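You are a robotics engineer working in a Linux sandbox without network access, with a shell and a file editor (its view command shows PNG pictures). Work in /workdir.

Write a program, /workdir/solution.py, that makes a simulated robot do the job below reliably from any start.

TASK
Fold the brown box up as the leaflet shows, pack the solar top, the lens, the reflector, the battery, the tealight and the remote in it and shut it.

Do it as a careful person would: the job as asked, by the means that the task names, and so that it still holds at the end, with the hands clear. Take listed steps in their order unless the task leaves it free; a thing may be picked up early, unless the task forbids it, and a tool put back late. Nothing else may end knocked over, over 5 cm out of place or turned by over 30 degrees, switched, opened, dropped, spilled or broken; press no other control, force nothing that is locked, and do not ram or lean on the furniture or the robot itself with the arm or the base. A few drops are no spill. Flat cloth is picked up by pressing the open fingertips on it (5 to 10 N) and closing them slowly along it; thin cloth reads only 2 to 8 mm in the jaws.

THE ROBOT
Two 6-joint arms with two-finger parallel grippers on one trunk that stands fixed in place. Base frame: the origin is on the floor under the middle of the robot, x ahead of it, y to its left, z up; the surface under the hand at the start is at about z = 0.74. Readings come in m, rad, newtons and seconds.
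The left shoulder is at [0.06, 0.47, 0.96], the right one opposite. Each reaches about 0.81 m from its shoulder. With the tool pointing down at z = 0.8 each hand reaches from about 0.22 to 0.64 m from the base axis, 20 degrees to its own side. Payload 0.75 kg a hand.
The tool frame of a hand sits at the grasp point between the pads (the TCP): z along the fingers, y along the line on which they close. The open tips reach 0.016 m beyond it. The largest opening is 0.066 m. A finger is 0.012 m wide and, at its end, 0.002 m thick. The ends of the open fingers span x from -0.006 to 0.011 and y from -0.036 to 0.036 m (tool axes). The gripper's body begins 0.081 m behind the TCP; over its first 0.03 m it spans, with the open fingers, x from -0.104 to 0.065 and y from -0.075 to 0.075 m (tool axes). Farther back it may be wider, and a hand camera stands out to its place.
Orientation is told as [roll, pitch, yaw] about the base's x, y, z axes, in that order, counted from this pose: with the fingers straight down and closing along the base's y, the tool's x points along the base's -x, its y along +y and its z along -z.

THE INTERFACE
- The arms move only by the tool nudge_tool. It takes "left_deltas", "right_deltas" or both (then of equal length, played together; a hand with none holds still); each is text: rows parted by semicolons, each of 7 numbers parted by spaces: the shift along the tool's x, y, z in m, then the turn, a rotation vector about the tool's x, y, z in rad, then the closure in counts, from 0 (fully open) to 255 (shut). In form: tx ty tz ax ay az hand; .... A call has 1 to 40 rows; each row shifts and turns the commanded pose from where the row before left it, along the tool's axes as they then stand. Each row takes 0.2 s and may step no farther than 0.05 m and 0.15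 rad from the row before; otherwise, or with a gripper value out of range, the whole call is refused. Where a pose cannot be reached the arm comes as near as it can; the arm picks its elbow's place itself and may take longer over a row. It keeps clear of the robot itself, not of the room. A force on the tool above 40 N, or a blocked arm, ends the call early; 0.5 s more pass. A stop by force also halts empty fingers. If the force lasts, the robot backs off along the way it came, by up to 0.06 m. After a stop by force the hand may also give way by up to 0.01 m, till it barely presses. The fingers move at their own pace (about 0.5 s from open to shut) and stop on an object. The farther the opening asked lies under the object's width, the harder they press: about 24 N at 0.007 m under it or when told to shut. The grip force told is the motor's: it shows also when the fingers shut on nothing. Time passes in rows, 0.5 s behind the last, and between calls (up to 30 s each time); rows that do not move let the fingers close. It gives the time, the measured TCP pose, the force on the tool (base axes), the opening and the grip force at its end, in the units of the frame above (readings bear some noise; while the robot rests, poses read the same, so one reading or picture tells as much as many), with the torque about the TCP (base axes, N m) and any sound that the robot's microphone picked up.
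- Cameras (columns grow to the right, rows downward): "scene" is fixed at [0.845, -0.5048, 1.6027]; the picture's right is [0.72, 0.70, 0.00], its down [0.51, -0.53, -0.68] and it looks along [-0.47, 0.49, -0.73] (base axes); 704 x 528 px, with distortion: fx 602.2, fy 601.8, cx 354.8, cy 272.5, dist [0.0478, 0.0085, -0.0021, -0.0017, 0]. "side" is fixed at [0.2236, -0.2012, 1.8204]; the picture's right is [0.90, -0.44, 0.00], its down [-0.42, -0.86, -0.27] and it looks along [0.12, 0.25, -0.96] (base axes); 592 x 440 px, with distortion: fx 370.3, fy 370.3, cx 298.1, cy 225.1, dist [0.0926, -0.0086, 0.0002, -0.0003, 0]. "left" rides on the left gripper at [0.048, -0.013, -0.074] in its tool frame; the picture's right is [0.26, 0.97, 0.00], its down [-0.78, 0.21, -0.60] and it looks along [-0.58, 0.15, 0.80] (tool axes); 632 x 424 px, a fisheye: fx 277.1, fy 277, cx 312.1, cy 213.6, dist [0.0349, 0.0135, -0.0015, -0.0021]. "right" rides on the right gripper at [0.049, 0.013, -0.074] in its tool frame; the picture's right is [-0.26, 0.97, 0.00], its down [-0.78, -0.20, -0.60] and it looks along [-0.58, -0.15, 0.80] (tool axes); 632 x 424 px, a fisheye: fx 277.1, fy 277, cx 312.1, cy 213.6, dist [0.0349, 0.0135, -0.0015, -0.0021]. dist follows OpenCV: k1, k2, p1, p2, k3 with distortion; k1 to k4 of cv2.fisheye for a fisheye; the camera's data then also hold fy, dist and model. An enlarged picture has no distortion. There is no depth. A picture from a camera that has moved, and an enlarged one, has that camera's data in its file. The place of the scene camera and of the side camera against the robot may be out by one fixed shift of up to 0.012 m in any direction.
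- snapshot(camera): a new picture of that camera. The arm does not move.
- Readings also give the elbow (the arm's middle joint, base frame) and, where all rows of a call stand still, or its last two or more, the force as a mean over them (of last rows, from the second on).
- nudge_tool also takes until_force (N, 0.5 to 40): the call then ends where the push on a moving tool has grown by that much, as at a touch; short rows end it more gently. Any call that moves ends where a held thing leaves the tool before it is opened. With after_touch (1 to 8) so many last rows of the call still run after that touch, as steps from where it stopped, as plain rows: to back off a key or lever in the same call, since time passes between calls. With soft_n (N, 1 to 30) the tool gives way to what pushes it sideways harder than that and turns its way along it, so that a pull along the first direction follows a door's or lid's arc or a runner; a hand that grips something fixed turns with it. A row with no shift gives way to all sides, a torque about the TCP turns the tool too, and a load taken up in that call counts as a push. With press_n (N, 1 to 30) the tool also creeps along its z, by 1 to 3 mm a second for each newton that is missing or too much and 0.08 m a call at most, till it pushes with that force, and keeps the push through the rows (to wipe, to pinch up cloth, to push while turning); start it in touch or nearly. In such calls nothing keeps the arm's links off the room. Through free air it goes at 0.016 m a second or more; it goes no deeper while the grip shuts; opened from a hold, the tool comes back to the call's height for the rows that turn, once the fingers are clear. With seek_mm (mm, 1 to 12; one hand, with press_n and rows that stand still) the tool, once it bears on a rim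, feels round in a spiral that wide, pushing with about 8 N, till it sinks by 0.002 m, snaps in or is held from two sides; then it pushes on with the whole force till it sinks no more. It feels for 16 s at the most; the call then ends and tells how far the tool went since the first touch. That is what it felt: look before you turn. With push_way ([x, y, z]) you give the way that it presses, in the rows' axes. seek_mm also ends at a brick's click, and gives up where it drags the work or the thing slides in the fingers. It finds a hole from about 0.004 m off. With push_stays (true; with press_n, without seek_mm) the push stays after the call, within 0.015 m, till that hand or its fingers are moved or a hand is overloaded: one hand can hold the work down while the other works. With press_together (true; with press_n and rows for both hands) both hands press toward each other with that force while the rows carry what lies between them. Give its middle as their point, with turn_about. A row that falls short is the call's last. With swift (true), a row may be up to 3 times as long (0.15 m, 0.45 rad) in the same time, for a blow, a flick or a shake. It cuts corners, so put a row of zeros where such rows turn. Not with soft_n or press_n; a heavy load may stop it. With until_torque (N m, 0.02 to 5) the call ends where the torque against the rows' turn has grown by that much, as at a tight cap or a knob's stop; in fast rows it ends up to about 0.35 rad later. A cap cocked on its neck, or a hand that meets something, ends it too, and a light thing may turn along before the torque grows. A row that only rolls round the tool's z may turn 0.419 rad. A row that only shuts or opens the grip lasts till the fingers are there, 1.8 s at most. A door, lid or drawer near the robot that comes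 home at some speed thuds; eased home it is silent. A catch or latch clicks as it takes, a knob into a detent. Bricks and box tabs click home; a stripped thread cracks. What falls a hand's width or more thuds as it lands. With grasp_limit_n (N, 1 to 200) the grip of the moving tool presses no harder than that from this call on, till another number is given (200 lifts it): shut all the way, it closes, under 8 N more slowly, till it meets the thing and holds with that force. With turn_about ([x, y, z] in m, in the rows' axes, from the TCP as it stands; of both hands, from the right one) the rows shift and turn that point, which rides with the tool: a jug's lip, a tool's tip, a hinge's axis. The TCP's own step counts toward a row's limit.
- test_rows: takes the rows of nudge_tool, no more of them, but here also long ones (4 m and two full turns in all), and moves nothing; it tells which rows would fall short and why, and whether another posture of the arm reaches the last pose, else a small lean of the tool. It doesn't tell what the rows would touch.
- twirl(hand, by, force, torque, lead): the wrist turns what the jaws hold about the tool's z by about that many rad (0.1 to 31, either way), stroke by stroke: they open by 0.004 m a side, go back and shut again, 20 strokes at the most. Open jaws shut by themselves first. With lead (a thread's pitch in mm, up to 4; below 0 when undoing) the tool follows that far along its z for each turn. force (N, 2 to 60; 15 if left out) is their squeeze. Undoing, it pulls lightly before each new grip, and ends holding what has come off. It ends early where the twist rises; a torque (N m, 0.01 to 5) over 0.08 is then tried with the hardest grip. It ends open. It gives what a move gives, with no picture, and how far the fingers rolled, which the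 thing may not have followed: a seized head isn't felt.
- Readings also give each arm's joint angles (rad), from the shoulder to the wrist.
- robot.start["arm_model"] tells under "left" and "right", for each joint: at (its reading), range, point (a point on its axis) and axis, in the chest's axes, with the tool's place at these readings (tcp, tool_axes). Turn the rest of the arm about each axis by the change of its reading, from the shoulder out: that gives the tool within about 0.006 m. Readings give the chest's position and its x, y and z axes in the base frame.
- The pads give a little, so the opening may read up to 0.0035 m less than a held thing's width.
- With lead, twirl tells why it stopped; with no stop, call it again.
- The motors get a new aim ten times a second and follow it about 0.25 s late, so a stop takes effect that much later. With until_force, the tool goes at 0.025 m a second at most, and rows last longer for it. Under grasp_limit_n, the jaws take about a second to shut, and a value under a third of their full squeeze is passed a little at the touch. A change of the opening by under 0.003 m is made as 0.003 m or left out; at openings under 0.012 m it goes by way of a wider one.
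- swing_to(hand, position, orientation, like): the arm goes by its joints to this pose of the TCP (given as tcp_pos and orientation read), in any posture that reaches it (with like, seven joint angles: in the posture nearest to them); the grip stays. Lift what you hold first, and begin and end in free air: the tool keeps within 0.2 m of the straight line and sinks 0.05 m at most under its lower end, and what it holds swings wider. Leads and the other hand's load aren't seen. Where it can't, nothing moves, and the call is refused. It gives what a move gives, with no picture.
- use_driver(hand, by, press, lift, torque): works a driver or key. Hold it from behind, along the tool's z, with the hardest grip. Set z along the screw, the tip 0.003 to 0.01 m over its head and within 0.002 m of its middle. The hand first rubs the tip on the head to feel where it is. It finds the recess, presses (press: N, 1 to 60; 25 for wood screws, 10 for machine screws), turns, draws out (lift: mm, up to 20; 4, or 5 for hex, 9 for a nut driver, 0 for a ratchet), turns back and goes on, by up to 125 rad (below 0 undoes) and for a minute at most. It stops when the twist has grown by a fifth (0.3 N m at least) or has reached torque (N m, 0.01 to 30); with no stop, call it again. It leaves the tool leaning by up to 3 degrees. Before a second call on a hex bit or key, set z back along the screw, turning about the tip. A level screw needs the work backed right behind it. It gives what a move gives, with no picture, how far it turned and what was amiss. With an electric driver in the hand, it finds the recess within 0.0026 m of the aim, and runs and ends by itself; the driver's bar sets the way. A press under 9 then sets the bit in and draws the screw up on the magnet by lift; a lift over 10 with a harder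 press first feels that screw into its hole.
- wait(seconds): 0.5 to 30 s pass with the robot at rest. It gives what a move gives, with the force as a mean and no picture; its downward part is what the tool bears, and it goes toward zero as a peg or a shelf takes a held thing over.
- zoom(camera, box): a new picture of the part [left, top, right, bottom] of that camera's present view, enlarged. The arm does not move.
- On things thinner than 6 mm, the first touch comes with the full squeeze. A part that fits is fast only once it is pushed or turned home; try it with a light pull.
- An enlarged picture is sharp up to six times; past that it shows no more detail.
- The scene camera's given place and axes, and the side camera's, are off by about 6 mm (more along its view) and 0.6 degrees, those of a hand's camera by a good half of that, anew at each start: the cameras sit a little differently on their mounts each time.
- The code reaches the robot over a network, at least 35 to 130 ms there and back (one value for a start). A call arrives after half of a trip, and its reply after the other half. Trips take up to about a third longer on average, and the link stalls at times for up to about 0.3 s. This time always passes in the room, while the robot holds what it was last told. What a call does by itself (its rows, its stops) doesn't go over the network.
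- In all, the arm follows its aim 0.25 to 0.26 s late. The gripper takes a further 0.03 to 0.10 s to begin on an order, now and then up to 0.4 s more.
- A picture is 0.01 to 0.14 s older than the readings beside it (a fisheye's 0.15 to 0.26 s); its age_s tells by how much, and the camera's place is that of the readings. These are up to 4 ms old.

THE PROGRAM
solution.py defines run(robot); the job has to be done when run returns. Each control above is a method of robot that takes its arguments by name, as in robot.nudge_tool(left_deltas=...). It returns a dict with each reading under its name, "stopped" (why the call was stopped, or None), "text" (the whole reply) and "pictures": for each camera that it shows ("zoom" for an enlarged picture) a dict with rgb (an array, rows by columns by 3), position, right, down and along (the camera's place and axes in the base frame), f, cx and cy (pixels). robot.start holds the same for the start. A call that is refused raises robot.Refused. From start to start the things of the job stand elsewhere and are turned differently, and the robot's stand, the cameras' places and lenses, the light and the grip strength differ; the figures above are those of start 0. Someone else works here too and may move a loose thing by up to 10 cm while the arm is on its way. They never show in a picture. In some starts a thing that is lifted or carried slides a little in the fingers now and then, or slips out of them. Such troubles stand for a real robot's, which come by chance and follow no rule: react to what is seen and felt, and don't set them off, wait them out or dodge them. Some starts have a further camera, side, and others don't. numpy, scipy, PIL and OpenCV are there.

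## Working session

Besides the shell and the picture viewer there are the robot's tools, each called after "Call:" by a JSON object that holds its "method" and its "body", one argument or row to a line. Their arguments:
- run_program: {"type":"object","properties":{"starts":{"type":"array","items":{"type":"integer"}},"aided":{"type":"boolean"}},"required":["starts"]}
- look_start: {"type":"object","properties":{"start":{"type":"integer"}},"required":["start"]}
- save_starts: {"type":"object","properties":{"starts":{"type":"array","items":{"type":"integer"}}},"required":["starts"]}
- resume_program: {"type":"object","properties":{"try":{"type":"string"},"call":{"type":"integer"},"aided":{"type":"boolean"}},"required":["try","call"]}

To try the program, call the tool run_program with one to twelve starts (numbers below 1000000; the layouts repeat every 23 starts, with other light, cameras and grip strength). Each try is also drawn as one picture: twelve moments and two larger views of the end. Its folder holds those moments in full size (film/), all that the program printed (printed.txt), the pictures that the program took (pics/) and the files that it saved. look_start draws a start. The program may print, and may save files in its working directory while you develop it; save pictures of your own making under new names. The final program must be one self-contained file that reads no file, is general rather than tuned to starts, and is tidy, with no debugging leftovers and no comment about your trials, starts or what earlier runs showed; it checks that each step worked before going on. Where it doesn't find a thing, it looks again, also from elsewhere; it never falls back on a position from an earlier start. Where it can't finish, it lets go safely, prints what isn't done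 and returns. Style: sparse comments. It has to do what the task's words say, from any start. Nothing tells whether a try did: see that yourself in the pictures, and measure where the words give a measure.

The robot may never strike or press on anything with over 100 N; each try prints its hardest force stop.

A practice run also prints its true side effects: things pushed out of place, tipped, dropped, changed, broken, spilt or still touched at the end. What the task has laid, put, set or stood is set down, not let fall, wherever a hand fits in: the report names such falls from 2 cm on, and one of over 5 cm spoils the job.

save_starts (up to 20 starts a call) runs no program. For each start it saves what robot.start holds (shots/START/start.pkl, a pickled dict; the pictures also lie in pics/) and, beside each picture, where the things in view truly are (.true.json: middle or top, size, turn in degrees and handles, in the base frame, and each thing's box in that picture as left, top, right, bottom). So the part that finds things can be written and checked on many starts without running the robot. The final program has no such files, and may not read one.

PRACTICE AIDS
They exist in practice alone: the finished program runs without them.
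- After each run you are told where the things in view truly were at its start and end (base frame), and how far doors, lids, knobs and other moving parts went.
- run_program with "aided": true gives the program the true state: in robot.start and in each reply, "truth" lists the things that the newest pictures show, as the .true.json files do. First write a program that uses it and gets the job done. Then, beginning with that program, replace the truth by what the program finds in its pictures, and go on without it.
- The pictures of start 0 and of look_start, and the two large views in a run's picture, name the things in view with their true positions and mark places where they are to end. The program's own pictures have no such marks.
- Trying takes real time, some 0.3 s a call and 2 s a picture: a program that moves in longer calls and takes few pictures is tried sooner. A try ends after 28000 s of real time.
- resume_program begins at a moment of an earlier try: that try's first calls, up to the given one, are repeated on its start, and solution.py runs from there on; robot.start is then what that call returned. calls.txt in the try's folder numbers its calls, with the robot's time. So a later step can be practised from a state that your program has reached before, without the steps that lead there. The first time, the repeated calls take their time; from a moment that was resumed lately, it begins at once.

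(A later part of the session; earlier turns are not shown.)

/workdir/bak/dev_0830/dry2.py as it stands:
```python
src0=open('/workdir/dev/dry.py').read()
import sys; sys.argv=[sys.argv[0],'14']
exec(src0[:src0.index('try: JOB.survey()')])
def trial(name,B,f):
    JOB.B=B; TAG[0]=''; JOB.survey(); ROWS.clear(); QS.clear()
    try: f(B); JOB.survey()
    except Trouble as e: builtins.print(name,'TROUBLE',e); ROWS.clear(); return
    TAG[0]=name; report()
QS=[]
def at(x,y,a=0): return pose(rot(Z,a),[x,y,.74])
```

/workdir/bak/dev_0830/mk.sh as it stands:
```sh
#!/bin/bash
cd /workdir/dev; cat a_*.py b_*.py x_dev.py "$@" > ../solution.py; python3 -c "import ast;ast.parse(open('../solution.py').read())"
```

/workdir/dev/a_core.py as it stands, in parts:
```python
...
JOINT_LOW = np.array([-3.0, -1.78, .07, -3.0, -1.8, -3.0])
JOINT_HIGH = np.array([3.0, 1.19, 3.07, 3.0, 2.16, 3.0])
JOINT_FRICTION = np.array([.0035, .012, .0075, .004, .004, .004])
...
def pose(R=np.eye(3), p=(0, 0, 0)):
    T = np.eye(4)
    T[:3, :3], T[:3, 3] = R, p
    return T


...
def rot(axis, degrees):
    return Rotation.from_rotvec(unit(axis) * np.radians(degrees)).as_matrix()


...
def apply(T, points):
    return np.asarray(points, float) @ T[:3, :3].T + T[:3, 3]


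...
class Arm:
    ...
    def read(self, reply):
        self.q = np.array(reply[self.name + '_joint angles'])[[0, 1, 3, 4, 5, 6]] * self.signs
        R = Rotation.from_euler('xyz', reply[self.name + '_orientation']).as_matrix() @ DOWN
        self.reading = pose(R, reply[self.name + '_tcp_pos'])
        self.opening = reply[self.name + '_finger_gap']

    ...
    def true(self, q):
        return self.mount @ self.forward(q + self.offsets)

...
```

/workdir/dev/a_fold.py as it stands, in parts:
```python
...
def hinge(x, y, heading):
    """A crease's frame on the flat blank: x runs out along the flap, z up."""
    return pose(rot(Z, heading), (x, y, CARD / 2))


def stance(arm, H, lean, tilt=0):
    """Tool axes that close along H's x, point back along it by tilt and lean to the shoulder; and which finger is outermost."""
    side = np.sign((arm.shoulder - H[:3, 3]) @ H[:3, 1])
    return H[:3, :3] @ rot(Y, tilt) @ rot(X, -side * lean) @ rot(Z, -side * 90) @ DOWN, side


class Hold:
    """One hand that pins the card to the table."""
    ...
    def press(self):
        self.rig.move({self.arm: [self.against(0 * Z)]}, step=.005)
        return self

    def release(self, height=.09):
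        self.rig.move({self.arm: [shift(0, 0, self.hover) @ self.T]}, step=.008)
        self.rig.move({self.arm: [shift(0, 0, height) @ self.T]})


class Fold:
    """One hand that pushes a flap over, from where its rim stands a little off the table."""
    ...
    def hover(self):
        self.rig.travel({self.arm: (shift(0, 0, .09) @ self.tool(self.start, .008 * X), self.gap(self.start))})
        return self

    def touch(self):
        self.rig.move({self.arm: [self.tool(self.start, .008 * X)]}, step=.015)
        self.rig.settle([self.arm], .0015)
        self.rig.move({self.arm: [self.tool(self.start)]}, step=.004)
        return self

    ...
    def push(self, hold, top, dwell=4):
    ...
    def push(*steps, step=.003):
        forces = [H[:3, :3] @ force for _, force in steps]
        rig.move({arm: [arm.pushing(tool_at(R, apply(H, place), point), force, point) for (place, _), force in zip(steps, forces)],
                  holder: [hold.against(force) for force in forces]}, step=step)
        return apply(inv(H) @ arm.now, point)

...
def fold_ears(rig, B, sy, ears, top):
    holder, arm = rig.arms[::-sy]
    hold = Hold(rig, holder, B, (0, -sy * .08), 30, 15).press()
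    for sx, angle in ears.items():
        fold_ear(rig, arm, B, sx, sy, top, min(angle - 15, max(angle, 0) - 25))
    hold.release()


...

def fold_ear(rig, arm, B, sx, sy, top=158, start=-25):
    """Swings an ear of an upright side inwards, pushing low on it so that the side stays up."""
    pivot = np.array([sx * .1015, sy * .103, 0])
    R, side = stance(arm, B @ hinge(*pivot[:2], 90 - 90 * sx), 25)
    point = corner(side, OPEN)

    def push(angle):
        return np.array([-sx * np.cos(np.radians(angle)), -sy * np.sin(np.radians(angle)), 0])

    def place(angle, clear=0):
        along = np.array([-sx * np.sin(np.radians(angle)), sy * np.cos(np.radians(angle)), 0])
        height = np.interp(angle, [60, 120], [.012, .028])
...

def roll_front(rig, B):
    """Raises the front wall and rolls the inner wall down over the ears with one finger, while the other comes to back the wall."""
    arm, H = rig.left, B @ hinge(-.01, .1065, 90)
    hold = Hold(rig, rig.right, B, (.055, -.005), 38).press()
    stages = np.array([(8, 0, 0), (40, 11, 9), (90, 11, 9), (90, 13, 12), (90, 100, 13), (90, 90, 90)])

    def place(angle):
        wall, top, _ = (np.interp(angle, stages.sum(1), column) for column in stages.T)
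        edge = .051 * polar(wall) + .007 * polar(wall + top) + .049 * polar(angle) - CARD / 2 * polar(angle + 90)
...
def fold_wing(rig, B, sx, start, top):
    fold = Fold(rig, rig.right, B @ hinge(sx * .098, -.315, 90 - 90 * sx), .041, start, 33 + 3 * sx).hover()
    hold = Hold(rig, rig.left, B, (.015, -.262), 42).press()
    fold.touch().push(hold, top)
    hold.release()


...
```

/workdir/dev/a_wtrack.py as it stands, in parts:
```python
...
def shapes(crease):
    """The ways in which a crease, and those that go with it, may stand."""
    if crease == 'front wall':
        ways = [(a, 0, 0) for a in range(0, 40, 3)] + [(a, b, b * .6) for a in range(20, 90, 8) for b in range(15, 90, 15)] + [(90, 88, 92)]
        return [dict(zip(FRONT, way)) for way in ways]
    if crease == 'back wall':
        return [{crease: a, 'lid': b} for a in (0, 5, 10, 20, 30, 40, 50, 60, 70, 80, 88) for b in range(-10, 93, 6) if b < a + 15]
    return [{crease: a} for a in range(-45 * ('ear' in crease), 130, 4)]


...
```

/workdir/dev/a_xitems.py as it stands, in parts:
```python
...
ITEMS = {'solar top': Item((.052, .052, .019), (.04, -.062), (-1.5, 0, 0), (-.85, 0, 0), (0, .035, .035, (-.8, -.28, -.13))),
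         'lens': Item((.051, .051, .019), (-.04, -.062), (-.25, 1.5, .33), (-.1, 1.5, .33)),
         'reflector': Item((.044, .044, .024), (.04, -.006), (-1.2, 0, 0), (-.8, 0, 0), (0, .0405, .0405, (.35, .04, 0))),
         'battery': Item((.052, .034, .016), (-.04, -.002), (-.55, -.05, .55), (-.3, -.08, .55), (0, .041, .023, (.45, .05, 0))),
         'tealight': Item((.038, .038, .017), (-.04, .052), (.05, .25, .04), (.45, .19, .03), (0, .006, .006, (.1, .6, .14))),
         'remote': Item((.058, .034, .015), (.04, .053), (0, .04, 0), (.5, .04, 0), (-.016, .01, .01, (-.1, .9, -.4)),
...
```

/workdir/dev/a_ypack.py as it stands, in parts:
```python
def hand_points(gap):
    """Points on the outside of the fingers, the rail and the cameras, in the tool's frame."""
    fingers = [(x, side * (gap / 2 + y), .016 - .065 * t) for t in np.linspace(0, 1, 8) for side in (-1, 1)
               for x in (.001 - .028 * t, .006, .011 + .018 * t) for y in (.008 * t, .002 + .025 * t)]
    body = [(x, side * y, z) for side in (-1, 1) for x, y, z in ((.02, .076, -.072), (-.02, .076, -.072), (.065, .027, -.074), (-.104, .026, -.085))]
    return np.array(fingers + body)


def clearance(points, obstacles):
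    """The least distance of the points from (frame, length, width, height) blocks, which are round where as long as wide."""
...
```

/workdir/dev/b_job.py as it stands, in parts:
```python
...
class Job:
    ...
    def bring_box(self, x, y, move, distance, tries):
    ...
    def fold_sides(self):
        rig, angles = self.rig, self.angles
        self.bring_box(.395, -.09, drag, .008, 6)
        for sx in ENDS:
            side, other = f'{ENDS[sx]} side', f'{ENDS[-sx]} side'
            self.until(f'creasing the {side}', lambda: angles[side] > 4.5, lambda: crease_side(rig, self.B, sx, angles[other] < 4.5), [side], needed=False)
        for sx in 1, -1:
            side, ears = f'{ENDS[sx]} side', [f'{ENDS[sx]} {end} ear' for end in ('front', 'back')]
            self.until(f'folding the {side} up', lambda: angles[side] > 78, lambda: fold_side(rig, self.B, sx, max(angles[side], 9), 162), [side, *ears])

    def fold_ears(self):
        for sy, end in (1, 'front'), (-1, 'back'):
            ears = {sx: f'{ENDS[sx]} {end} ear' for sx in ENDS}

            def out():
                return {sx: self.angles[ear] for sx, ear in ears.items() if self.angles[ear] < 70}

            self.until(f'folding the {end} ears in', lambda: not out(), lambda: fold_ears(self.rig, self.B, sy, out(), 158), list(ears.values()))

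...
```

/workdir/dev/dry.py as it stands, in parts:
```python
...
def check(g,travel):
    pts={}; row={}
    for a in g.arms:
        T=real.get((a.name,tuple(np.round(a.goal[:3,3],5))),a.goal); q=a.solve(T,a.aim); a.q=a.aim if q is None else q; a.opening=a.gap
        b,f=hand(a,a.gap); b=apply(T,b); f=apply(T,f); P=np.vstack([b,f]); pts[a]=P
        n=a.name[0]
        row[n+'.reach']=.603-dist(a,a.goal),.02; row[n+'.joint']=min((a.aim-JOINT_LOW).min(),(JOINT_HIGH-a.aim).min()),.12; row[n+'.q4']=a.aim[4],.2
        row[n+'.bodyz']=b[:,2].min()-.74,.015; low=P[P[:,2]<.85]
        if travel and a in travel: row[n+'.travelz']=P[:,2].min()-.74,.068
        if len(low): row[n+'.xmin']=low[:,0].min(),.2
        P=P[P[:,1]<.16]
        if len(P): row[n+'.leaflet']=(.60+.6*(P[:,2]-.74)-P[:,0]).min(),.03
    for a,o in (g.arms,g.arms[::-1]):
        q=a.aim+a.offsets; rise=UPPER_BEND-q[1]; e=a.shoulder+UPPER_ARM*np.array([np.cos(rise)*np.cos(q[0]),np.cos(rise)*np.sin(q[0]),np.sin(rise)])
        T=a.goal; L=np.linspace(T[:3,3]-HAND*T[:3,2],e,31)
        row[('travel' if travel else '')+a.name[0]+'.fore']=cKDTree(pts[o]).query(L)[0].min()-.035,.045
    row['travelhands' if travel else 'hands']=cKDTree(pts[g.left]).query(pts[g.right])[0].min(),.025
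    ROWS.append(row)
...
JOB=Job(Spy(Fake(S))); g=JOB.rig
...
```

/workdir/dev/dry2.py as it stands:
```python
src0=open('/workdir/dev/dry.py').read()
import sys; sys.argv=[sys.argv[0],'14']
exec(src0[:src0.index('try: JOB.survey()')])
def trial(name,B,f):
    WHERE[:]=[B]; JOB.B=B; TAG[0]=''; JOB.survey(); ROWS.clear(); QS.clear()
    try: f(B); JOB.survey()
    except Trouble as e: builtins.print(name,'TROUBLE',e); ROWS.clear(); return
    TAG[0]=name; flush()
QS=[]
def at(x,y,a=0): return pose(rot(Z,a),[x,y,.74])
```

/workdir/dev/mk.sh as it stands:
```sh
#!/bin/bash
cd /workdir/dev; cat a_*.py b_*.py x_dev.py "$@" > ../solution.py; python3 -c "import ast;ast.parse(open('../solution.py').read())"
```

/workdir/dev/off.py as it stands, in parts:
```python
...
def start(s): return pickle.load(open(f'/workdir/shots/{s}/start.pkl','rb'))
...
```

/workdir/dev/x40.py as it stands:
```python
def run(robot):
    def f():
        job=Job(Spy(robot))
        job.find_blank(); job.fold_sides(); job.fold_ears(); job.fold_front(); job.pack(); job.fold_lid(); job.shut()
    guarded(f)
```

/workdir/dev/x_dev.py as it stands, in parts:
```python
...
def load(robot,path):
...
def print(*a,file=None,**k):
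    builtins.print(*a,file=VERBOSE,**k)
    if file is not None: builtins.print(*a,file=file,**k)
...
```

```bash
cd /workdir/dev; python3 - <<'EOF'
s=open('a_fold.py').read()
s=s.replace("R, side = stance(arm, B @ hinge(*pivot[:2], 90 - 90 * sx), 25)","R, side = stance(arm, B @ hinge(*pivot[:2], 90 - 90 * sx), 33 if sx == sy == 1 else 25)")
open('a_fold.py','w').write(s)
EOF
cat > /tmp/d.py <<'EOF'
exec(open('/workdir/dev/dry2.py').read())
def fw(B,sx,spot,hl,lean,y):
    fold = Fold(g, g.right, B @ hinge(sx * .098, y, 90 - 90 * sx), .041, 25, lean).hover()
    hold = Hold(g, g.left, B, spot, hl).press()
    fold.touch().push(hold, 174); hold.release()
for by in .175,.19:
  for sx,spot,hl,lean,y in [(1,(.03,-.265),45,35,-.315),(1,(.015,-.262),42,36,-.315),(1,(.015,-.255),42,36,-.315),(1,(.0,-.255),42,38,-.315),(1,(-.015,-.26),42,38,-.315),(-1,(-.03,-.265),45,35,-.315),(-1,(.015,-.262),42,30,-.315),(-1,(.015,-.255),42,30,-.315),(-1,(0,-.255),42,30,-.315)]:
    trial(f'{by} {sx} {spot} {hl} {lean}',at(.396,by),lambda B:fw(B,sx,spot,hl,lean,y))
for p in (.395,-.09,0),(.405,-.1,0),(.405,-.1,-3),(.385,-.1,3):
    trial(f'ears {p}',at(*p),lambda B:fold_ears(g,B,1,{-1:-42,1:-42},158))
    trial(f'bears {p}',at(*p),lambda B:fold_ears(g,B,-1,{-1:-42,1:-42},158))
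EOF
python3 /tmp/d.py
```

```text
  0.175 1 (0.03, -0.265) 45 35 hands=0.005 l.joint=0.068 travelhands=0.023
  0.175 1 (0.015, -0.262) 42 36 hands=0.013 l.joint=0.105
  0.175 1 (0.015, -0.255) 42 36 hands=0.016
  0.175 -1 (-0.03, -0.265) 45 35 hands=0.005 r.xmin=0.197
  0.175 -1 (0.015, -0.262) 42 30 l.joint=0.104 r.xmin=0.197
  0.175 -1 (0.015, -0.255) 42 30 r.xmin=0.197
  0.175 -1 (0, -0.255) 42 30 r.xmin=0.197
  0.19 1 (0.03, -0.265) 45 35 hands=0.005 l.joint=0.110
  0.19 1 (0.015, -0.262) 42 36 hands=0.013
  0.19 1 (0.015, -0.255) 42 36 hands=0.016
  0.19 -1 (-0.03, -0.265) 45 35 hands=0.005 r.xmin=0.197
  0.19 -1 (0.015, -0.262) 42 30 r.xmin=0.197
  0.19 -1 (0.015, -0.255) 42 30 r.xmin=0.197
  0.19 -1 (0, -0.255) 42 30 r.xmin=0.197
  ears (0.395, -0.09, 0) l.joint=0.090
  ears (0.405, -0.1, 0) l.joint=0.004 l.reach=0.011
ears (0.405, -0.1, -3) TROUBLE the left hand cannot reach [ 0.512 -0.028  0.841]
  ears (0.385, -0.1, 3) l.xmin=0.198
```

```bash
cd /workdir/dev; python3 - <<'EOF'
s=open('a_fold.py').read()
s=s.replace("33 if sx == sy == 1 else 25","39 if sx == sy == 1 else 25")
s=s.replace("start, 33 + 3 * sx).hover()","start, 34 + 4 * sx).hover()").replace("(.015, -.262), 42)","(0, -.255), 42)")
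open('a_fold.py','w').write(s)
s=open('dry.py').read()
s=s.replace("        P=P[P[:,1]<.16]\n","""        if TAG[0] not in ITEMS and not JOB.packed:
            P2=np.vstack([P,apply(T,hand_points(a.gap))])
            row[n+'.items']=clearance(P2,[(pose(rot(Z,TR[k]['yaw']),[*TR[k]['centre'][:2],.74]),i.length,i.width,i.height+.005) for k,i in ITEMS.items()]),.015
        P=P[P[:,1]<.16]
""")
open('dry.py','w').write(s)
EOF
cat > /tmp/d.py <<'EOF'
exec(open('/workdir/dev/dry2.py').read())
for p in (.395,-.09,0),(.405,-.1,0),(.405,-.1,-3),(.4,-.095,-2),(.385,-.1,3):
    trial(f'ears {p}',at(*p),lambda B:fold_ears(g,B,1,{-1:-42,1:-42},158))
import json
for S in range(23):
    TR={}
    for f in glob.glob(f'/workdir/shots/{S}/pics/*.true.json'):
        for t in json.load(open(f))['things']: TR[t['name']]=t
    builtins.print(S,[(k[:4],TR[k]['centre'][:2]) for k in ITEMS if TR[k]['centre'][1]<.225],end='; ')
EOF
python3 /tmp/d.py
```

```text
  ears (0.395, -0.09, 0) l.joint=0.098
  ears (0.405, -0.1, 0) l.joint=0.023 l.reach=0.018
ears (0.405, -0.1, -3) TROUBLE the left hand cannot reach [ 0.511 -0.036  0.799]
  ears (0.4, -0.095, -2) l.joint=0.020 l.reach=0.018
  ears (0.385, -0.1, 3) l.xmin=0.198
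0 [('sola', [0.338, 0.207]), ('teal', [0.549, 0.189])]; 1 []; 2 [('refl', [0.482, 0.218])]; 3 []; 4 [('teal', [0.568, 0.197])]; 5 [('sola', [0.323, 0.207])]; 6 [('refl', [0.466, 0.218])]; 7 [('refl', [0.423, 0.219])]; 8 []; 9 [('refl', [0.54, 0.197])]; 10 [('sola', [0.329, 0.22])]; 11 [('teal', [0.564, 0.19])]; 12 [('sola', [0.374, 0.211]), ('refl', [0.479, 0.223])]; 13 [('sola', [0.34, 0.212]), ('teal', [0.541, 0.195])]; 14 [('sola', [0.357, 0.218]), ('refl', [0.449, 0.211]), ('teal', [0.519, 0.215])]; 15 [('sola', [0.34, 0.224])]; 16 []; 17 [('refl', [0.481, 0.204])]; 18 [('teal', [0.568, 0.214])]; 19 []; 20 [('sola', [0.335, 0.221]), ('refl', [0.485, 0.199])]; 21 [('sola', [0.313, 0.221])]; 22 [('sola', [0.334, 0.222])]; 
```

```bash
cd /workdir/dev; python3 - <<'EOF'
import pickle
s=pickle.load(open('/workdir/shots/0/start.pkl','rb'))
print(s['arm_model']['left']['range'])
EOF
cat > /tmp/d.py <<'EOF'
exec(open('/workdir/dev/dry2.py').read())
import re
src=open('/workdir/dev/a_fold.py').read()
f=src[src.index('def fold_ear(rig'):src.index('def roll_front')]
for lean in 18,25,32,39:
  exec(f.replace('39 if',f'{lean} if'))
  for st in -57,-48,-35:
    def go(B): fold_ear(g,g.left,B,1,1,158,st)
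    trial(f'lean {lean} start {st}',at(.403,-.098,-2),go)
EOF
python3 /tmp/d.py; grep -h "folding the far side up\|folding the near side up\|moving the box" ../runs/057_start{17,3}/out.txt
```

```text
[[-3.05433, 3.05433], [-1.81514, 1.22173], [0.0, 0.0], [0.03491, 3.10669], [-3.05433, 3.05433], [-1.8326, 2.19911], [-3.05433, 3.05433]]
lean 18 start -57 TROUBLE the left hand cannot reach [ 0.51  -0.013  0.841]
lean 18 start -48 TROUBLE the left hand cannot reach [ 0.508 -0.006  0.841]
lean 18 start -35 TROUBLE the left hand cannot reach [0.503 0.002 0.841]
lean 25 start -57 TROUBLE the left hand cannot reach [ 0.51  -0.017  0.841]
lean 25 start -48 TROUBLE the left hand cannot reach [ 0.507 -0.011  0.841]
  lean 25 start -35 l.joint=0.029 l.reach=0.009
lean 32 start -57 TROUBLE the left hand cannot reach [ 0.509 -0.023  0.785]
  lean 32 start -48 l.joint=0.011 l.reach=0.011
  lean 32 start -35 l.joint=0.071
lean 39 start -57 TROUBLE the left hand cannot reach [ 0.508 -0.032  0.771]
  lean 39 start -48 l.joint=0.032 l.reach=0.020
  lean 39 start -35 l.joint=0.083
moving the box  q96 [-5 2 0.5] @0.411,-0.107,3
moving the box 1 q96 [-6 2 0.7] @0.392,-0.088,1
folding the far side up  q95 [-6 2 0.7] Fside=90/0 Ffear=-39/-0 Fbear=-39/0 @0.393,-0.096,-0
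folding the near side up  q94 [-5 0 0.9] Nside=82/82 Nfear=-32/-32 Nbear=-31/-32 @0.399,-0.100,1
moving the box  q96 [2 2 -0.1] @0.400,-0.093,-1
folding the far side up  q95 [1 1 0.5] Fside=90/0 Ffear=-42/0 Fbear=-43/0 @0.399,-0.098,-3
folding the near side up  q92 [1 0 -0.2] Nside=87/86 Nfear=-35/-37 Nbear=-36/-37 @0.402,-0.103,-1
```

```bash
cd /workdir/dev; python3 - <<'EOF'
s=open('a_fold.py').read()
s=s.replace("39 if sx == sy == 1 else 25","35 if sx == sy == 1 else 25")
s=s.replace("min(angle - 15, max(angle, 0) - 25))","min(angle - 7, max(angle, 0) - 25))")
open('a_fold.py','w').write(s)
s=open('a_core.py').read()
s=s.replace("[3.0, 1.19, 3.07","[3.0, 1.2, 3.07")
open('a_core.py','w').write(s)
s=open('a_wtrack.py').read()
s=s.replace("for a in range(20, 90, 8) for b","for a in range(20, 70, 8) for b")
open('a_wtrack.py','w').write(s)
s=open('b_job.py').read()
s=s.replace("self.bring_box(.395, -.09, drag, .008, 6)","self.bring_box(.393, -.083, drag, .008, 6)")
s=s.replace("""    def fold_ears(self):
""","""    def fold_ears(self):
        self.bring_box(.392, -.089, drag, .013, 3)
""")
open('b_job.py','w').write(s)
EOF
for s in 0 12 14 20; do echo $s; python3 dry.py $s .002 .005 1| grep -v "wing\|flap"; done; python3 dry.py 14 .005 -.005 -2
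```

```text
0
  creasing the near side l.xmin=0.196 r.joint=0.101 r.leaflet=0.026
  creasing the far side l.xmin=0.178
  folding the near side up l.xmin=0.180
  folding the front wall hands=0.025 l.items=0.007 l.q4=0.174
  seating the tabs r.xmin=0.178
457 calls
12
  creasing the near side l.xmin=0.196 r.joint=0.100 r.leaflet=0.026
  creasing the far side l.xmin=0.178
  folding the near side up l.xmin=0.180
  folding the front wall hands=0.025 l.items=0.004 l.q4=0.174
  seating the tabs r.xmin=0.178
  remote l.leaflet=0.009
460 calls
14
  creasing the near side l.xmin=0.196 r.joint=0.099 r.leaflet=0.026
  creasing the far side l.xmin=0.178
  folding the near side up l.xmin=0.180
  folding the front wall hands=0.025 l.items=0.008 l.q4=0.174
  seating the tabs r.xmin=0.178
460 calls
20
  creasing the near side l.xmin=0.196 r.joint=0.099 r.leaflet=0.026
  creasing the far side l.xmin=0.178
  folding the near side up l.xmin=0.180
  folding the front wall hands=0.025 l.items=0.014 l.q4=0.175
  seating the tabs r.xmin=0.178
457 calls
  creasing the near side r.leaflet=0.027
  creasing the far side l.xmin=0.183
  folding the near side up l.xmin=0.185
  folding the front ears in l.joint=0.104
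  folding the front wall hands=0.025 l.items=0.009
  seating the tabs r.xmin=0.184
  creasing the far wing l.joint=0.057 r.travelz=0.067
  creasing the near wing r.travelz=0.068 r.xmin=0.192
  folding the near wing in r.q4=0.198 r.xmin=0.189
  folding the flap in l.joint=0.093
461 calls
```

```bash
cd /workdir/dev; ./mk.sh x40.py
```

```text
(no output)
```

Call:
{"method": "run_program", "body": {
  "starts": [40,26,24,28,32],
  "aided": true
}}

```text
start 40: the program ran to its end; ended at 977 s after 452 calls; force stops 0; side effects: none; picture: runs/061_start40/film.png
truly, at the start (base frame, m): brown box middle [0.39, -0.06, 0.741], turned -154.0 degrees; solar top middle [0.317, 0.252, 0.75], turned -1.0 degrees; brown box inside top [0.391, -0.062, 0.743], turned -154.0 degrees; lens middle [0.291, 0.403, 0.751], turned -30.0 degrees; reflector middle [0.481, 0.204, 0.752], turned -30.0 degrees; battery middle [0.4, 0.375, 0.748], turned -4.0 degrees; tealight middle [0.468, 0.363, 0.753], turned -13.0 degrees; remote middle [0.555, 0.349, 0.748], turned -1.0 degrees; brown box front wall middle [0.332, 0.059, 0.741], turned to -0.0 degrees (shut 90.0, open 0.0); brown box wall top middle [0.319, 0.084, 0.741], turned to -0.0 degrees (shut 90.0, open 0.0); brown box right front ear middle [0.218, 0.003, 0.741], turned to -0.0 degrees (shut 90.0, open 0.0); brown box inner wall middle [0.307, 0.11, 0.741], turned to 0.0 degrees (shut 90.0, open 0.0); brown box right side middle [0.276, -0.116, 0.741], turned to 0.0 degrees (shut 90.0, open 0.0); brown box left front ear middle [0.446, 0.114, 0.741], turned to -0.0 degrees (shut 90.0, open 0.0); brown box left side middle [0.504, -0.005, 0.741], turned to 0.0 degrees (shut 90.0, open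 0.0); stock carton middle [0.435, 0.695, 0.765], turned -91.0 degrees
truly, at the end (base frame, m): brown box middle [0.406, -0.099, 0.741], turned -179.0 degrees; solar top middle [0.317, 0.252, 0.75], turned -1.0 degrees; brown box inside top [0.406, -0.1, 0.743], turned -179.0 degrees; lens middle [0.291, 0.403, 0.751], turned -30.0 degrees; reflector middle [0.481, 0.204, 0.752], turned -30.0 degrees; battery middle [0.4, 0.375, 0.748], turned -4.0 degrees; tealight middle [0.468, 0.363, 0.753], turned -13.0 degrees; remote middle [0.555, 0.349, 0.748], turned -1.0 degrees; brown box right front ear middle [0.331, 0.003, 0.768], turned to 89.6 degrees (shut 90.0, open 0.0); brown box wall top middle [0.403, 0.005, 0.793], turned to 78.5 degrees (shut 90.0, open 0.0); brown box right side middle [0.304, -0.101, 0.767], turned to 88.7 degrees (shut 90.0, open 0.0); brown box inner wall middle [0.404, 0.001, 0.769], turned to 100.5 degrees (shut 90.0, open 0.0); brown box front wall middle [0.403, 0.008, 0.767], turned to 89.6 degrees (shut 90.0, open 0.0); brown box right lid wing middle [0.296, -0.364, 0.742], turned to 0.8 degrees (shut 90.0, open 0.0); brown box lid middle [0.413, -0.358, 0.741], turned to -0.0 degrees (shut 90.0, open 0.0); brown box left front ear middle [0.476, 0.007, 0.768], turned to 89.6 degrees (shut 90.0, open 0.0)
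truly, parts that move: brown box front wall turns from 90 (shut) to 0 (open) degrees: -0 at the start, -0.1 to 90.9 on the way, 89.6 at the end; brown box wall top turns from 90 (shut) to 0 (open) degrees: -0 at the start, -0 to 97.3 on the way, 78.5 at the end; brown box right front ear turns from 90 (shut) to 0 (open) degrees: -0 at the start, -31.5 to 155.3 on the way, 89.6 at the end; brown box inner wall turns from 90 (shut) to 0 (open) degrees: 0 at the start, 0 to 109.8 on the way, 100.5 at the end; brown box right side turns from 90 (shut) to 0 (open) degrees: 0 at the start, -0.1 to 147.6 on the way, 88.7 at the end; brown box left front ear turns from 90 (shut) to 0 (open) degrees: -0 at the start, -33.3 to 153.2 on the way, 89.6 at the end; brown box left side turns from 90 (shut) to 0 (open) degrees: 0 at the start, 0 to 148 on the way, 88.8 at the end; brown box right lid wing turns from 90 (shut) to 0 (open) degrees: 0 at the start, 0 to 1.3 on the way, 0.8 at the end
FAILED seating the tabs: Trouble('seating the tabs did not work')

start 26: the program ran to its end; ended at 1630 s after 749 calls; force stops 0; side effects: none; picture: runs/061_start26/film.png
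truly, at the start (base frame, m): brown box middle [0.403, -0.064, 0.741], turned -177.0 degrees; solar top middle [0.312, 0.228, 0.75], turned -22.0 degrees; brown box inside top [0.403, -0.066, 0.743], turned -177.0 degrees; lens middle [0.35, 0.311, 0.751], turned 19.0 degrees; reflector middle [0.471, 0.265, 0.752], turned -4.0 degrees; battery middle [0.436, 0.352, 0.748], turned -3.0 degrees; tealight middle [0.536, 0.235, 0.753], turned -18.0 degrees; remote middle [0.564, 0.397, 0.748], turned 53.0 degrees; brown box front wall middle [0.397, 0.068, 0.741], turned to -0.0 degrees (shut 90.0, open 0.0); brown box right side middle [0.276, -0.071, 0.741], turned to 0.0 degrees (shut 90.0, open 0.0); brown box right front ear middle [0.27, 0.062, 0.741], turned to -0.0 degrees (shut 90.0, open 0.0); brown box wall top middle [0.395, 0.097, 0.741], turned to -0.0 degrees (shut 90.0, open 0.0); brown box inner wall middle [0.394, 0.125, 0.741], turned to 0.0 degrees (shut 90.0, open 0.0); brown box left side middle [0.53, -0.058, 0.741], turned to 0.0 degrees (shut 90.0, open 0.0); brown box left front ear middle [0.524, 0.074, 0.741], turned to -0.0 degrees (shut 90.0, open 0.0); brown box back wall middle [0.41, -0.196, 0.741], turned to -0.0 degrees (shut 90.0, open 0.0)
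truly, at the end (base frame, m): brown box middle [0.402, 0.206, 0.741], turned 179.0 degrees; solar top middle [0.441, 0.145, 0.753], turned -23.0 degrees; lens middle [0.362, 0.145, 0.754], turned -12.0 degrees; reflector middle [0.441, 0.198, 0.755], turned -36.0 degrees; battery middle [0.362, 0.207, 0.751], turned -91.0 degrees; tealight middle [0.364, 0.258, 0.756], turned -64.0 degrees; remote middle [0.443, 0.26, 0.751], turned -91.0 degrees; brown box right front ear middle [0.331, 0.311, 0.767], turned to 89.6 degrees (shut 90.0, open 0.0); brown box wall top middle [0.403, 0.31, 0.793], turned to 82.5 degrees (shut 90.0, open 0.0); brown box lid flap middle [0.403, 0.302, 0.773], turned to 87.5 degrees (shut 90.0, open 0.0); brown box front wall middle [0.403, 0.313, 0.767], turned to 89.5 degrees (shut 90.0, open 0.0); brown box inner wall middle [0.403, 0.306, 0.768], turned to 96.6 degrees (shut 90.0, open 0.0); brown box right lid wing middle [0.306, 0.205, 0.773], turned to 94.6 degrees (shut 90.0, open 0.0); brown box right side middle [0.3, 0.208, 0.767], turned to 89.8 degrees (shut 90.0, open 0.0); brown box lid middle [0.401, 0.199, 0.793], turned to 92.1 degrees (shut 90.0, open 0.0); brown box left front ear middle [0.475, 0.309, 0.767], turned to 89.6 degrees (shut 90.0, open 0.0)
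truly, parts that move: brown box front wall turns from 90 (shut) to 0 (open) degrees: -0 at the start, -0.1 to 90.6 on the way, 89.5 at the end; brown box right side turns from 90 (shut) to 0 (open) degrees: 0 at the start, -0.1 to 155.3 on the way, 89.8 at the end; brown box right front ear turns from 90 (shut) to 0 (open) degrees: -0 at the start, -60.4 to 158.8 on the way, 89.6 at the end; brown box wall top turns from 90 (shut) to 0 (open) degrees: -0 at the start, -0 to 98.2 on the way, 82.5 at the end; brown box inner wall turns from 90 (shut) to 0 (open) degrees: 0 at the start, 0 to 110 on the way, 96.6 at the end; brown box left side turns from 90 (shut) to 0 (open) degrees: 0 at the start, 0 to 158.7 on the way, 90.4 at the end; brown box left front ear turns from 90 (shut) to 0 (open) degrees: -0 at the start, -71.5 to 159.1 on the way, 89.6 at the end; brown box back wall turns from 90 (shut) to 0 (open) degrees: -0 at the start, -3.1 to 90.5 on the way, 87.5 at the end
DONE

start 24: the program ran to its end; ended at 927 s after 427 calls; force stops 3, the hardest at 40 N; side effects: none; picture: runs/061_start24/film.png
truly, at the start (base frame, m): brown box middle [0.404, -0.033, 0.741], turned 162.0 degrees; solar top middle [0.32, 0.233, 0.75], turned -7.0 degrees; brown box inside top [0.403, -0.035, 0.743], turned 162.0 degrees; lens middle [0.318, 0.318, 0.751], turned 26.0 degrees; reflector middle [0.452, 0.25, 0.752], turned 11.0 degrees; battery middle [0.46, 0.328, 0.748], turned 43.0 degrees; tealight middle [0.58, 0.251, 0.753], turned 3.0 degrees; remote middle [0.56, 0.304, 0.748], turned 3.0 degrees; brown box right side middle [0.283, 0.007, 0.741], turned to 0.0 degrees (shut 90.0, open 0.0); brown box back wall middle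 [0.362, -0.159, 0.741], turned to -0.0 degrees (shut 90.0, open 0.0); brown box front wall middle [0.445, 0.092, 0.741], turned to -0.0 degrees (shut 90.0, open 0.0); brown box right back ear middle [0.242, -0.118, 0.741], turned to 0.0 degrees (shut 90.0, open 0.0); brown box right front ear middle [0.325, 0.132, 0.741], turned to -0.0 degrees (shut 90.0, open 0.0); brown box wall top middle [0.454, 0.12, 0.741], turned to -0.0 degrees (shut 90.0, open 0.0); brown box left side middle [0.525, -0.073, 0.741], turned to 0.0 degrees (shut 90.0, open 0.0); brown box inner wall middle [0.463, 0.147, 0.741], turned to 0.0 degrees (shut 90.0, open 0.0)
truly, at the end (base frame, m): brown box middle [0.404, -0.06, 0.742], turned -177.0 degrees; solar top middle [0.32, 0.233, 0.75], turned -7.0 degrees; brown box inside top [0.404, -0.062, 0.743], turned -177.0 degrees; lens middle [0.318, 0.318, 0.751], turned 26.0 degrees; reflector middle [0.452, 0.25, 0.752], turned 11.0 degrees; battery middle [0.46, 0.328, 0.748], turned 43.0 degrees; tealight middle [0.58, 0.251, 0.753], turned 3.0 degrees; remote middle [0.56, 0.304, 0.748], turned 3.0 degrees; brown box right front ear middle [0.327, 0.038, 0.766], turned to 92.4 degrees (shut 90.0, open 0.0); brown box inner wall middle [0.397, 0.052, 0.794], turned to 65.8 degrees (shut 90.0, open 0.0); brown box right side middle [0.303, -0.066, 0.767], turned to 91.6 degrees (shut 90.0, open 0.0); brown box wall top middle [0.396, 0.077, 0.785], turned to 48.6 degrees (shut 90.0, open 0.0); brown box right lid wing middle [0.302, -0.329, 0.742], turned to 0.9 degrees (shut 90.0, open 0.0); brown box front wall middle [0.397, 0.062, 0.762], turned to 52.0 degrees (shut 90.0, open 0.0); brown box lid middle [0.419, -0.319, 0.741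], turned to 0.1 degrees (shut 90.0, open 0.0); brown box left front ear middle [0.469, 0.048, 0.766], turned to 88.6 degrees (shut 90.0, open 0.0)
truly, parts that move: brown box right side turns from 90 (shut) to 0 (open) degrees: 0 at the start, -0.1 to 154.6 on the way, 91.6 at the end; brown box back wall turns from 90 (shut) to 0 (open) degrees: -0 at the start, -3.1 to 12.3 on the way, 0 at the end; brown box front wall turns from 90 (shut) to 0 (open) degrees: -0 at the start, -0.1 to 90.7 on the way, 52 at the end; brown box right back ear turns from 90 (shut) to 0 (open) degrees: 0 at the start, -58.3 to 157 on the way, 89.1 at the end; brown box right front ear turns from 90 (shut) to 0 (open) degrees: -0 at the start, -58.4 to 157.9 on the way, 92.4 at the end; brown box wall top turns from 90 (shut) to 0 (open) degrees: -0 at the start, -0 to 98.3 on the way, 48.6 at the end; brown box left side turns from 90 (shut) to 0 (open) degrees: 0 at the start, 0 to 157.2 on the way, 91.6 at the end; brown box inner wall turns from 90 (shut) to 0 (open) degrees: 0 at the start, 0 to 111.2 on the way, 65.8 at the end
FAILED seating the tabs: Trouble('seating the tabs did not work')

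start 28: the program ran to its end; ended at 740 s after 363 calls; force stops 0; side effects: none; picture: runs/061_start28/film.png
truly, at the start (base frame, m): brown box middle [0.388, -0.116, 0.741], turned 167.0 degrees; solar top middle [0.323, 0.207, 0.75], turned 24.0 degrees; brown box inside top [0.388, -0.118, 0.743], turned 167.0 degrees; lens middle [0.356, 0.328, 0.751], turned -28.0 degrees; reflector middle [0.426, 0.242, 0.752], turned 21.0 degrees; battery middle [0.451, 0.31, 0.748], turned 18.0 degrees; tealight middle [0.53, 0.269, 0.753], turned 23.0 degrees; remote middle [0.484, 0.376, 0.748], turned 19.0 degrees; brown box right front ear middle [0.294, 0.041, 0.741], turned to -0.0 degrees (shut 90.0, open 0.0); brown box right side middle [0.264, -0.088, 0.741], turned to 0.0 degrees (shut 90.0, open 0.0); brown box front wall middle [0.418, 0.013, 0.741], turned to -0.0 degrees (shut 90.0, open 0.0); brown box wall top middle [0.424, 0.041, 0.741], turned to -0.0 degrees (shut 90.0, open 0.0); brown box inner wall middle [0.431, 0.068, 0.741], turned to 0.0 degrees (shut 90.0, open 0.0); brown box right back ear middle [0.235, -0.216, 0.741], turned to 0.0 degrees (shut 90.0, open 0.0); brown box back wall middle [0.358, -0.245, 0.741], turned to -0.0 degrees (shut 90.0, open 0.0); brown box left front ear middle [0.542, -0.016, 0.741], turned to -0.0 degrees (shut 90.0, open 0.0)
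truly, at the end (base frame, m): brown box middle [0.39, -0.101, 0.741], turned 177.0 degrees; solar top middle [0.323, 0.207, 0.75], turned 24.0 degrees; brown box inside top [0.39, -0.103, 0.743], turned 177.0 degrees; lens middle [0.356, 0.328, 0.751], turned -28.0 degrees; reflector middle [0.426, 0.242, 0.752], turned 21.0 degrees; battery middle [0.451, 0.31, 0.748], turned 18.0 degrees; tealight middle [0.53, 0.269, 0.753], turned 23.0 degrees; remote middle [0.484, 0.376, 0.748], turned 19.0 degrees; brown box right front ear middle [0.271, 0.038, 0.746], turned to 0.1 degrees (shut 90.0, open 0.0); brown box right lid wing middle [0.259, -0.357, 0.742], turned to 1.0 degrees (shut 90.0, open 0.0); brown box right side middle [0.264, -0.094, 0.746], turned to 9.0 degrees (shut 90.0, open 0.0); brown box lid middle [0.376, -0.36, 0.742], turned to -0.0 degrees (shut 90.0, open 0.0); brown box front wall middle [0.398, 0.031, 0.742], turned to 0.0 degrees (shut 90.0, open 0.0); brown box lid flap middle [0.37, -0.482, 0.741], turned to 0.0 degrees (shut 90.0, open 0.0); brown box wall top middle [0.399, 0.06, 0.742], turned to 0.2 degrees (shut 90.0, open 0.0); brown box inner wall middle [0.401, 0.088, 0.742], turned to -0.0 degrees (shut 90.0, open 0.0)
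truly, parts that move: brown box right front ear turns from 90 (shut) to 0 (open) degrees: -0 at the start, -0 to 0.2 on the way, 0.1 at the end; brown box right side turns from 90 (shut) to 0 (open) degrees: 0 at the start, -0.1 to 37.9 on the way, 9 at the end; brown box front wall turns from 90 (shut) to 0 (open) degrees: -0 at the start, -0 to 0.8 on the way, 0 at the end; brown box wall top turns from 90 (shut) to 0 (open) degrees: -0 at the start, -0 to 0.4 on the way, 0.2 at the end; brown box inner wall turns from 90 (shut) to 0 (open) degrees: 0 at the start, 0 to 0 on the way, -0 at the end; brown box right back ear turns from 90 (shut) to 0 (open) degrees: 0 at the start, 0 to 0.7 on the way, 0.5 at the end; brown box back wall turns from 90 (shut) to 0 (open) degrees: -0 at the start, -0 to 11.6 on the way, 0 at the end; brown box left front ear turns from 90 (shut) to 0 (open) degrees: -0 at the start, -0.2 to 0.1 on the way, 0.1 at the end
FAILED folding the near side up: Trouble('folding the near side up did not work')

start 32: the program ran to its end; ended at 1602 s after 732 calls; force stops 0; side effects: none; picture: runs/061_start32/film.png
truly, at the start (base frame, m): brown box middle [0.409, -0.054, 0.741], turned 161.0 degrees; solar top middle [0.319, 0.25, 0.75], turned 31.0 degrees; brown box inside top [0.409, -0.056, 0.743], turned 161.0 degrees; lens middle [0.34, 0.389, 0.751], turned -17.0 degrees; reflector middle [0.54, 0.197, 0.752], turned 15.0 degrees; battery middle [0.459, 0.392, 0.748], turned -10.0 degrees; tealight middle [0.477, 0.296, 0.753], turned 32.0 degrees; remote middle [0.587, 0.371, 0.748], turned -4.0 degrees; brown box right side middle [0.289, -0.013, 0.741], turned to 0.0 degrees (shut 90.0, open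 0.0); brown box right front ear middle [0.331, 0.112, 0.741], turned to -0.0 degrees (shut 90.0, open 0.0); brown box right back ear middle [0.247, -0.138, 0.741], turned to 0.0 degrees (shut 90.0, open 0.0); brown box front wall middle [0.452, 0.071, 0.741], turned to -0.0 degrees (shut 90.0, open 0.0); brown box wall top middle [0.461, 0.099, 0.741], turned to -0.0 degrees (shut 90.0, open 0.0); brown box inner wall middle [0.47, 0.125, 0.741], turned to 0.0 degrees (shut 90.0, open 0.0); brown box back wall middle [0.367, -0.179, 0.741], turned to -0.0 degrees (shut 90.0, open 0.0); brown box left side middle [0.53, -0.095, 0.741], turned to 0.0 degrees (shut 90.0, open 0.0)
truly, at the end (base frame, m): brown box middle [0.403, 0.192, 0.741], turned 180.0 degrees; solar top middle [0.444, 0.136, 0.753], turned 15.0 degrees; lens middle [0.363, 0.129, 0.754], turned -92.0 degrees; reflector middle [0.446, 0.188, 0.755], turned -30.0 degrees; battery middle [0.367, 0.194, 0.751], turned -90.0 degrees; tealight middle [0.368, 0.248, 0.756], turned 2.0 degrees; remote middle [0.446, 0.248, 0.751], turned -90.0 degrees; brown box wall top middle [0.403, 0.296, 0.793], turned to 83.3 degrees (shut 90.0, open 0.0); brown box lid flap middle [0.403, 0.287, 0.771], turned to 87.2 degrees (shut 90.0, open 0.0); brown box front wall middle [0.403, 0.299, 0.767], turned to 89.5 degrees (shut 90.0, open 0.0); brown box inner wall middle [0.403, 0.292, 0.768], turned to 95.9 degrees (shut 90.0, open 0.0); brown box right lid wing middle [0.308, 0.189, 0.772], turned to 93.6 degrees (shut 90.0, open 0.0); brown box right side middle [0.302, 0.192, 0.767], turned to 89.9 degrees (shut 90.0, open 0.0); brown box lid middle [0.403, 0.185, 0.792], turned to 92.5 degrees (shut 90.0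, open 0.0); brown box left front ear middle [0.476, 0.295, 0.767], turned to 89.6 degrees (shut 90.0, open 0.0); brown box back wall middle [0.403, 0.084, 0.767], turned to 87.6 degrees (shut 90.0, open 0.0)
truly, parts that move: brown box right side turns from 90 (shut) to 0 (open) degrees: 0 at the start, -0.1 to 157.5 on the way, 89.9 at the end; brown box right front ear turns from 90 (shut) to 0 (open) degrees: -0 at the start, -67.1 to 160.1 on the way, 89.6 at the end; brown box right back ear turns from 90 (shut) to 0 (open) degrees: 0 at the start, -67.1 to 155.1 on the way, 89.5 at the end; brown box front wall turns from 90 (shut) to 0 (open) degrees: -0 at the start, -0.1 to 90.8 on the way, 89.5 at the end; brown box wall top turns from 90 (shut) to 0 (open) degrees: -0 at the start, -0 to 98.3 on the way, 83.3 at the end; brown box inner wall turns from 90 (shut) to 0 (open) degrees: 0 at the start, 0 to 109.8 on the way, 95.9 at the end; brown box back wall turns from 90 (shut) to 0 (open) degrees: -0 at the start, -3.1 to 90.5 on the way, 87.6 at the end; brown box left side turns from 90 (shut) to 0 (open) degrees: 0 at the start, 0 to 159.2 on the way, 89.9 at the end
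DONE
```

```bash
cd /workdir/runs; for s in 40 26 24 28 32; do echo "== $s"; grep -v "^ *$" 061_start$s/out.txt | sed 's/JUMP brown box [0-9]* \[[^]]*\] \[[^]]*\] [0-9.]*//' | grep -v "^$" | tr '\n' '|' | sed 's/| q/ q/g' | tr '|' '\n' | cut -c1-170; done
```

```text
== 40
 q96 [-5 2 0.2] @0.385,-0.060,26
moving the box  q97 [-6 1 -0.0] @0.404,-0.093,7
moving the box 1 q97 [-6 1 0.6] @0.399,-0.085,4
moving the box 2 q97 [-5 1 -0.1] @0.398,-0.084,3
creasing the near side  q97 [-5 1 0.6] Nside=14/14 @0.397,-0.092,2
creasing the far side  q96 [-6 1 -0.3] Nside=18/19 Fside=15/0 @0.398,-0.091,2
folding the far side up  q97 [-6 1 -0.4] Fside=88/0 Ffear=-16/-0 Fbear=-16/0 @0.395,-0.094,2
folding the near side up  q97 [-6 -0 -0.0] Nside=87/87 Nfear=-14/-15 Nbear=-14/-15 @0.396,-0.095,2
folding the front ears in  q92 [-6 -1 0.1] Nside=79/78 Nfear=88/90 Fside=79/0 Ffear=89/-0 @0.396,-0.095,2
folding the back ears in  q94 [-6 -0 0.0] Nbear=87/-15 Fbear=86/0 @0.397,-0.095,2
creasing the front wall  q95 [-6 -1 -0.0] fwall=7/7 Nside=89/88 @0.397,-0.096,2
folding the front wall  q97 [-6 -0 0.1] fwall=89/90 walltop=88/76 innerwall=92/103 Fside=90/0 @0.400,-0.098,2
seating the tabs  q95 [-6 0 0.0] Ffear=86/90 @0.400,-0.097,2
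seating the tabs 1 q95 [-6 -0 -0.1] @0.400,-0.098,2
seating the tabs 2 q96 [-5 -0 0.6] @0.401,-0.099,2
== 26
 q97 [3 0 -0.3] @0.406,-0.064,3
moving the box  q91 [3 1 -0.5] @0.397,-0.083,-1
creasing the near side  q87 [2 1 -0.2] Nside=9/9 @0.394,-0.089,-2
creasing the far side  q94 [2 0 -0.1] Nside=11/14 Fside=12/0 @0.397,-0.088,-2
folding the far side up  q90 [2 0 -0.1] Fside=92/0 Ffear=-40/0 Fbear=-41/0 @0.396,-0.089,-2
folding the near side up  q93 [2 -1 -0.1] Nside=87/87 Nfear=-31/-33 Nbear=-32/-33 @0.399,-0.092,-1
folding the front ears in  q94 [2 -0 -0.0] Nside=83/83 Nfear=90/91 Fside=85/0 Ffear=91/0 @0.399,-0.091,-1
folding the back ears in  q94 [2 0 -0.1] Nbear=88/-33 Fbear=89/0 @0.399,-0.091,-1
creasing the front wall  q94 [3 -0 -0.1] fwall=7/7 Nside=90/90 @0.400,-0.091,-1
folding the front wall  q97 [4 1 -0.2] fwall=90/90 walltop=88/77 innerwall=92/102 @0.402,-0.092,-1
seating the tabs  q95 [3 -0 -0.5] walltop=88/89 innerwall=92/90 @0.401,-0.092,-2
moving the box  q95 [4 -0 -0.3] @0.390,0.021,-0
solar top (-0 1 13) lens (-0 -0 14) reflector (-1 -3 15) battery (-0 2 11) tealight (1 1 16) remote (1 0 11)  q96 [4 -0 -0.3] @0.390,0.021,-0
moving the box  q95 [4 -0 -0.4] @0.399,0.181,-0
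creasing the far wing  q95 [4 -0 -0.1] Fwing=26/0 @0.397,0.189,-0
folding the far wing in  q96 [3 -0 -0.3] Fwing=99/0 @0.397,0.188,-0
creasing the near wing  q94 [3 -0 0.1] Nwing=25/27 @0.401,0.195,-1
folding the near wing in  q86 [4 -1 0.3] Nwing=98/95 @0.402,0.195,-1
folding the flap in  q86 [4 -0 0.4] @0.403,0.203,-1
folding the flap in 1 q87 [4 0 -0.3] flap=52/54 @0.405,0.206,-0
shutting the lid  q91 [3 -1 0.4] bwall=89/0 lid=90/92 flap=88/88 @0.405,0.205,-1
== 24
 q91 [-2 1 -0.5] @0.403,-0.031,-18
moving the box  q96 [-1 2 -0.0] @0.401,-0.085,-0
moving the box 1 q84 [-2 2 -0.1] @0.391,-0.081,-0
creasing the near side  q89 [-2 3 -0.3] Nside=8/8 @0.390,-0.088,-1
creasing the far side  q95 [-1 2 -0.4] Nside=12/13 Fside=13/0 @0.393,-0.087,-1
folding the far side up  q91 [-1 2 -0.4] Fside=90/0 Ffear=-37/0 Fbear=-37/0 @0.391,-0.088,-1
folding the near side up  q92 [-2 0 -0.5] Nside=84/84 Nfear=-31/-32 Nbear=-31/-32 @0.393,-0.093,-0
folding the front ears in  q93 [-1 1 -0.4] Nfear=90/92 Fside=82/0 Ffear=89/0 @0.394,-0.092,-0
folding the back ears in  q93 [-1 2 -0.4] Nbear=90/-32 Fbear=88/0 @0.394,-0.091,-0
creasing the front wall  q95 [-1 1 -0.5] fwall=8/8 Nside=91/90 @0.395,-0.092,-1
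folding the front wall  q96 [-0 2 -0.6] fwall=90/90 walltop=88/70 innerwall=92/109 Fside=91/0 @0.396,-0.092,-1
seating the tabs  q89 [-1 2 -0.1] fwall=52/52 walltop=60/54 innerwall=36/65 @0.395,-0.078,-0
seating the tabs 1 q89 [-0 2 -0.4] @0.399,-0.079,1
seating the tabs 2 q88 [-1 1 0.2] Ffear=84/89 @0.403,-0.059,3
== 28
 q86 [2 4 0.4] @0.391,-0.113,-13
moving the box  q85 [2 5 0.1] @0.386,-0.076,-3
moving the box 1 q89 [3 3 0.8] @0.394,-0.086,-1
creasing the near side  q90 [3 4 0.0] Nside=8/9 @0.391,-0.091,-3
creasing the far side  q86 [2 4 0.0] @0.390,-0.092,-3
creasing the far side 1 q87 [3 4 0.1] @0.390,-0.092,-3
creasing the far side 2 q89 [3 4 0.1] @0.389,-0.092,-3
folding the far side up  q84 [3 4 0.3] Fside=103/0 Fbear=14/0 @0.393,-0.098,-3
folding the near side up  q82 [4 3 0.2] @0.394,-0.099,-3
folding the near side up 1 q85 [3 3 0.3] Fbear=2/0 @0.394,-0.098,-3
folding the near side up 2 q83 [4 4 0.2] Nside=1/9 @0.394,-0.098,-3
== 32
 q93 [7 2 0.3] @0.416,-0.054,-19
moving the box  q90 [6 -0 0.2] @0.398,-0.081,-1
creasing the near side  q90 [6 0 0.3] Nside=8/9 @0.398,-0.088,-2
creasing the far side  q94 [6 0 0.2] Nside=12/14 Fside=13/0 @0.401,-0.086,-2
folding the far side up  q94 [6 -1 0.2] Fside=92/0 Ffear=-41/0 Fbear=-42/0 @0.399,-0.088,-2
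folding the near side up  q93 [6 -2 -0.3] Nside=91/91 Nfear=-33/-35 Nbear=-34/-35 @0.402,-0.091,-1
folding the front ears in  q94 [7 -1 -0.2] Nside=85/85 Nfear=92/94 Fside=83/0 Ffear=89/0 @0.403,-0.090,-1
folding the back ears in  q95 [6 -1 -0.2] Nbear=88/-35 Fbear=90/0 @0.403,-0.090,-1
creasing the front wall  q93 [7 -1 0.5] fwall=8/7 Nside=91/90 @0.404,-0.090,-1
folding the front wall  q96 [7 -1 -0.4] fwall=90/90 walltop=88/78 innerwall=92/101 Fside=91/0 @0.405,-0.092,-1
seating the tabs  q96 [8 -0 0.1] walltop=88/90 innerwall=92/89 @0.408,-0.091,-2
moving the box  q95 [8 -2 0.1] @0.392,0.021,0
solar top (1 4 13) lens (-1 -2 14) reflector (3 -1 15) battery (4 2 11) tealight (4 2 16) remote (2 1 11)  q97 [8 -1 0.1] @0.392,0.022,0
moving the box  q94 [7 -2 0.4] @0.397,0.180,0
creasing the far wing  q94 [7 -1 -0.2] Fwing=28/0 @0.398,0.185,1
folding the far wing in  q94 [7 -1 -0.3] Fwing=98/0 @0.398,0.185,1
creasing the near wing  q94 [6 -1 -0.5] Nwing=21/23 @0.407,0.189,0
folding the near wing in  q88 [7 -1 -0.2] Nwing=97/94 @0.408,0.190,1
folding the flap in  q87 [7 -1 0.5] flap=58/58 @0.409,0.190,1
shutting the lid  q84 [7 1 0.1] fwall=96/90 bwall=89/0 lid=90/92 flap=88/87 Ffear=86/90 @0.410,0.193,0
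```

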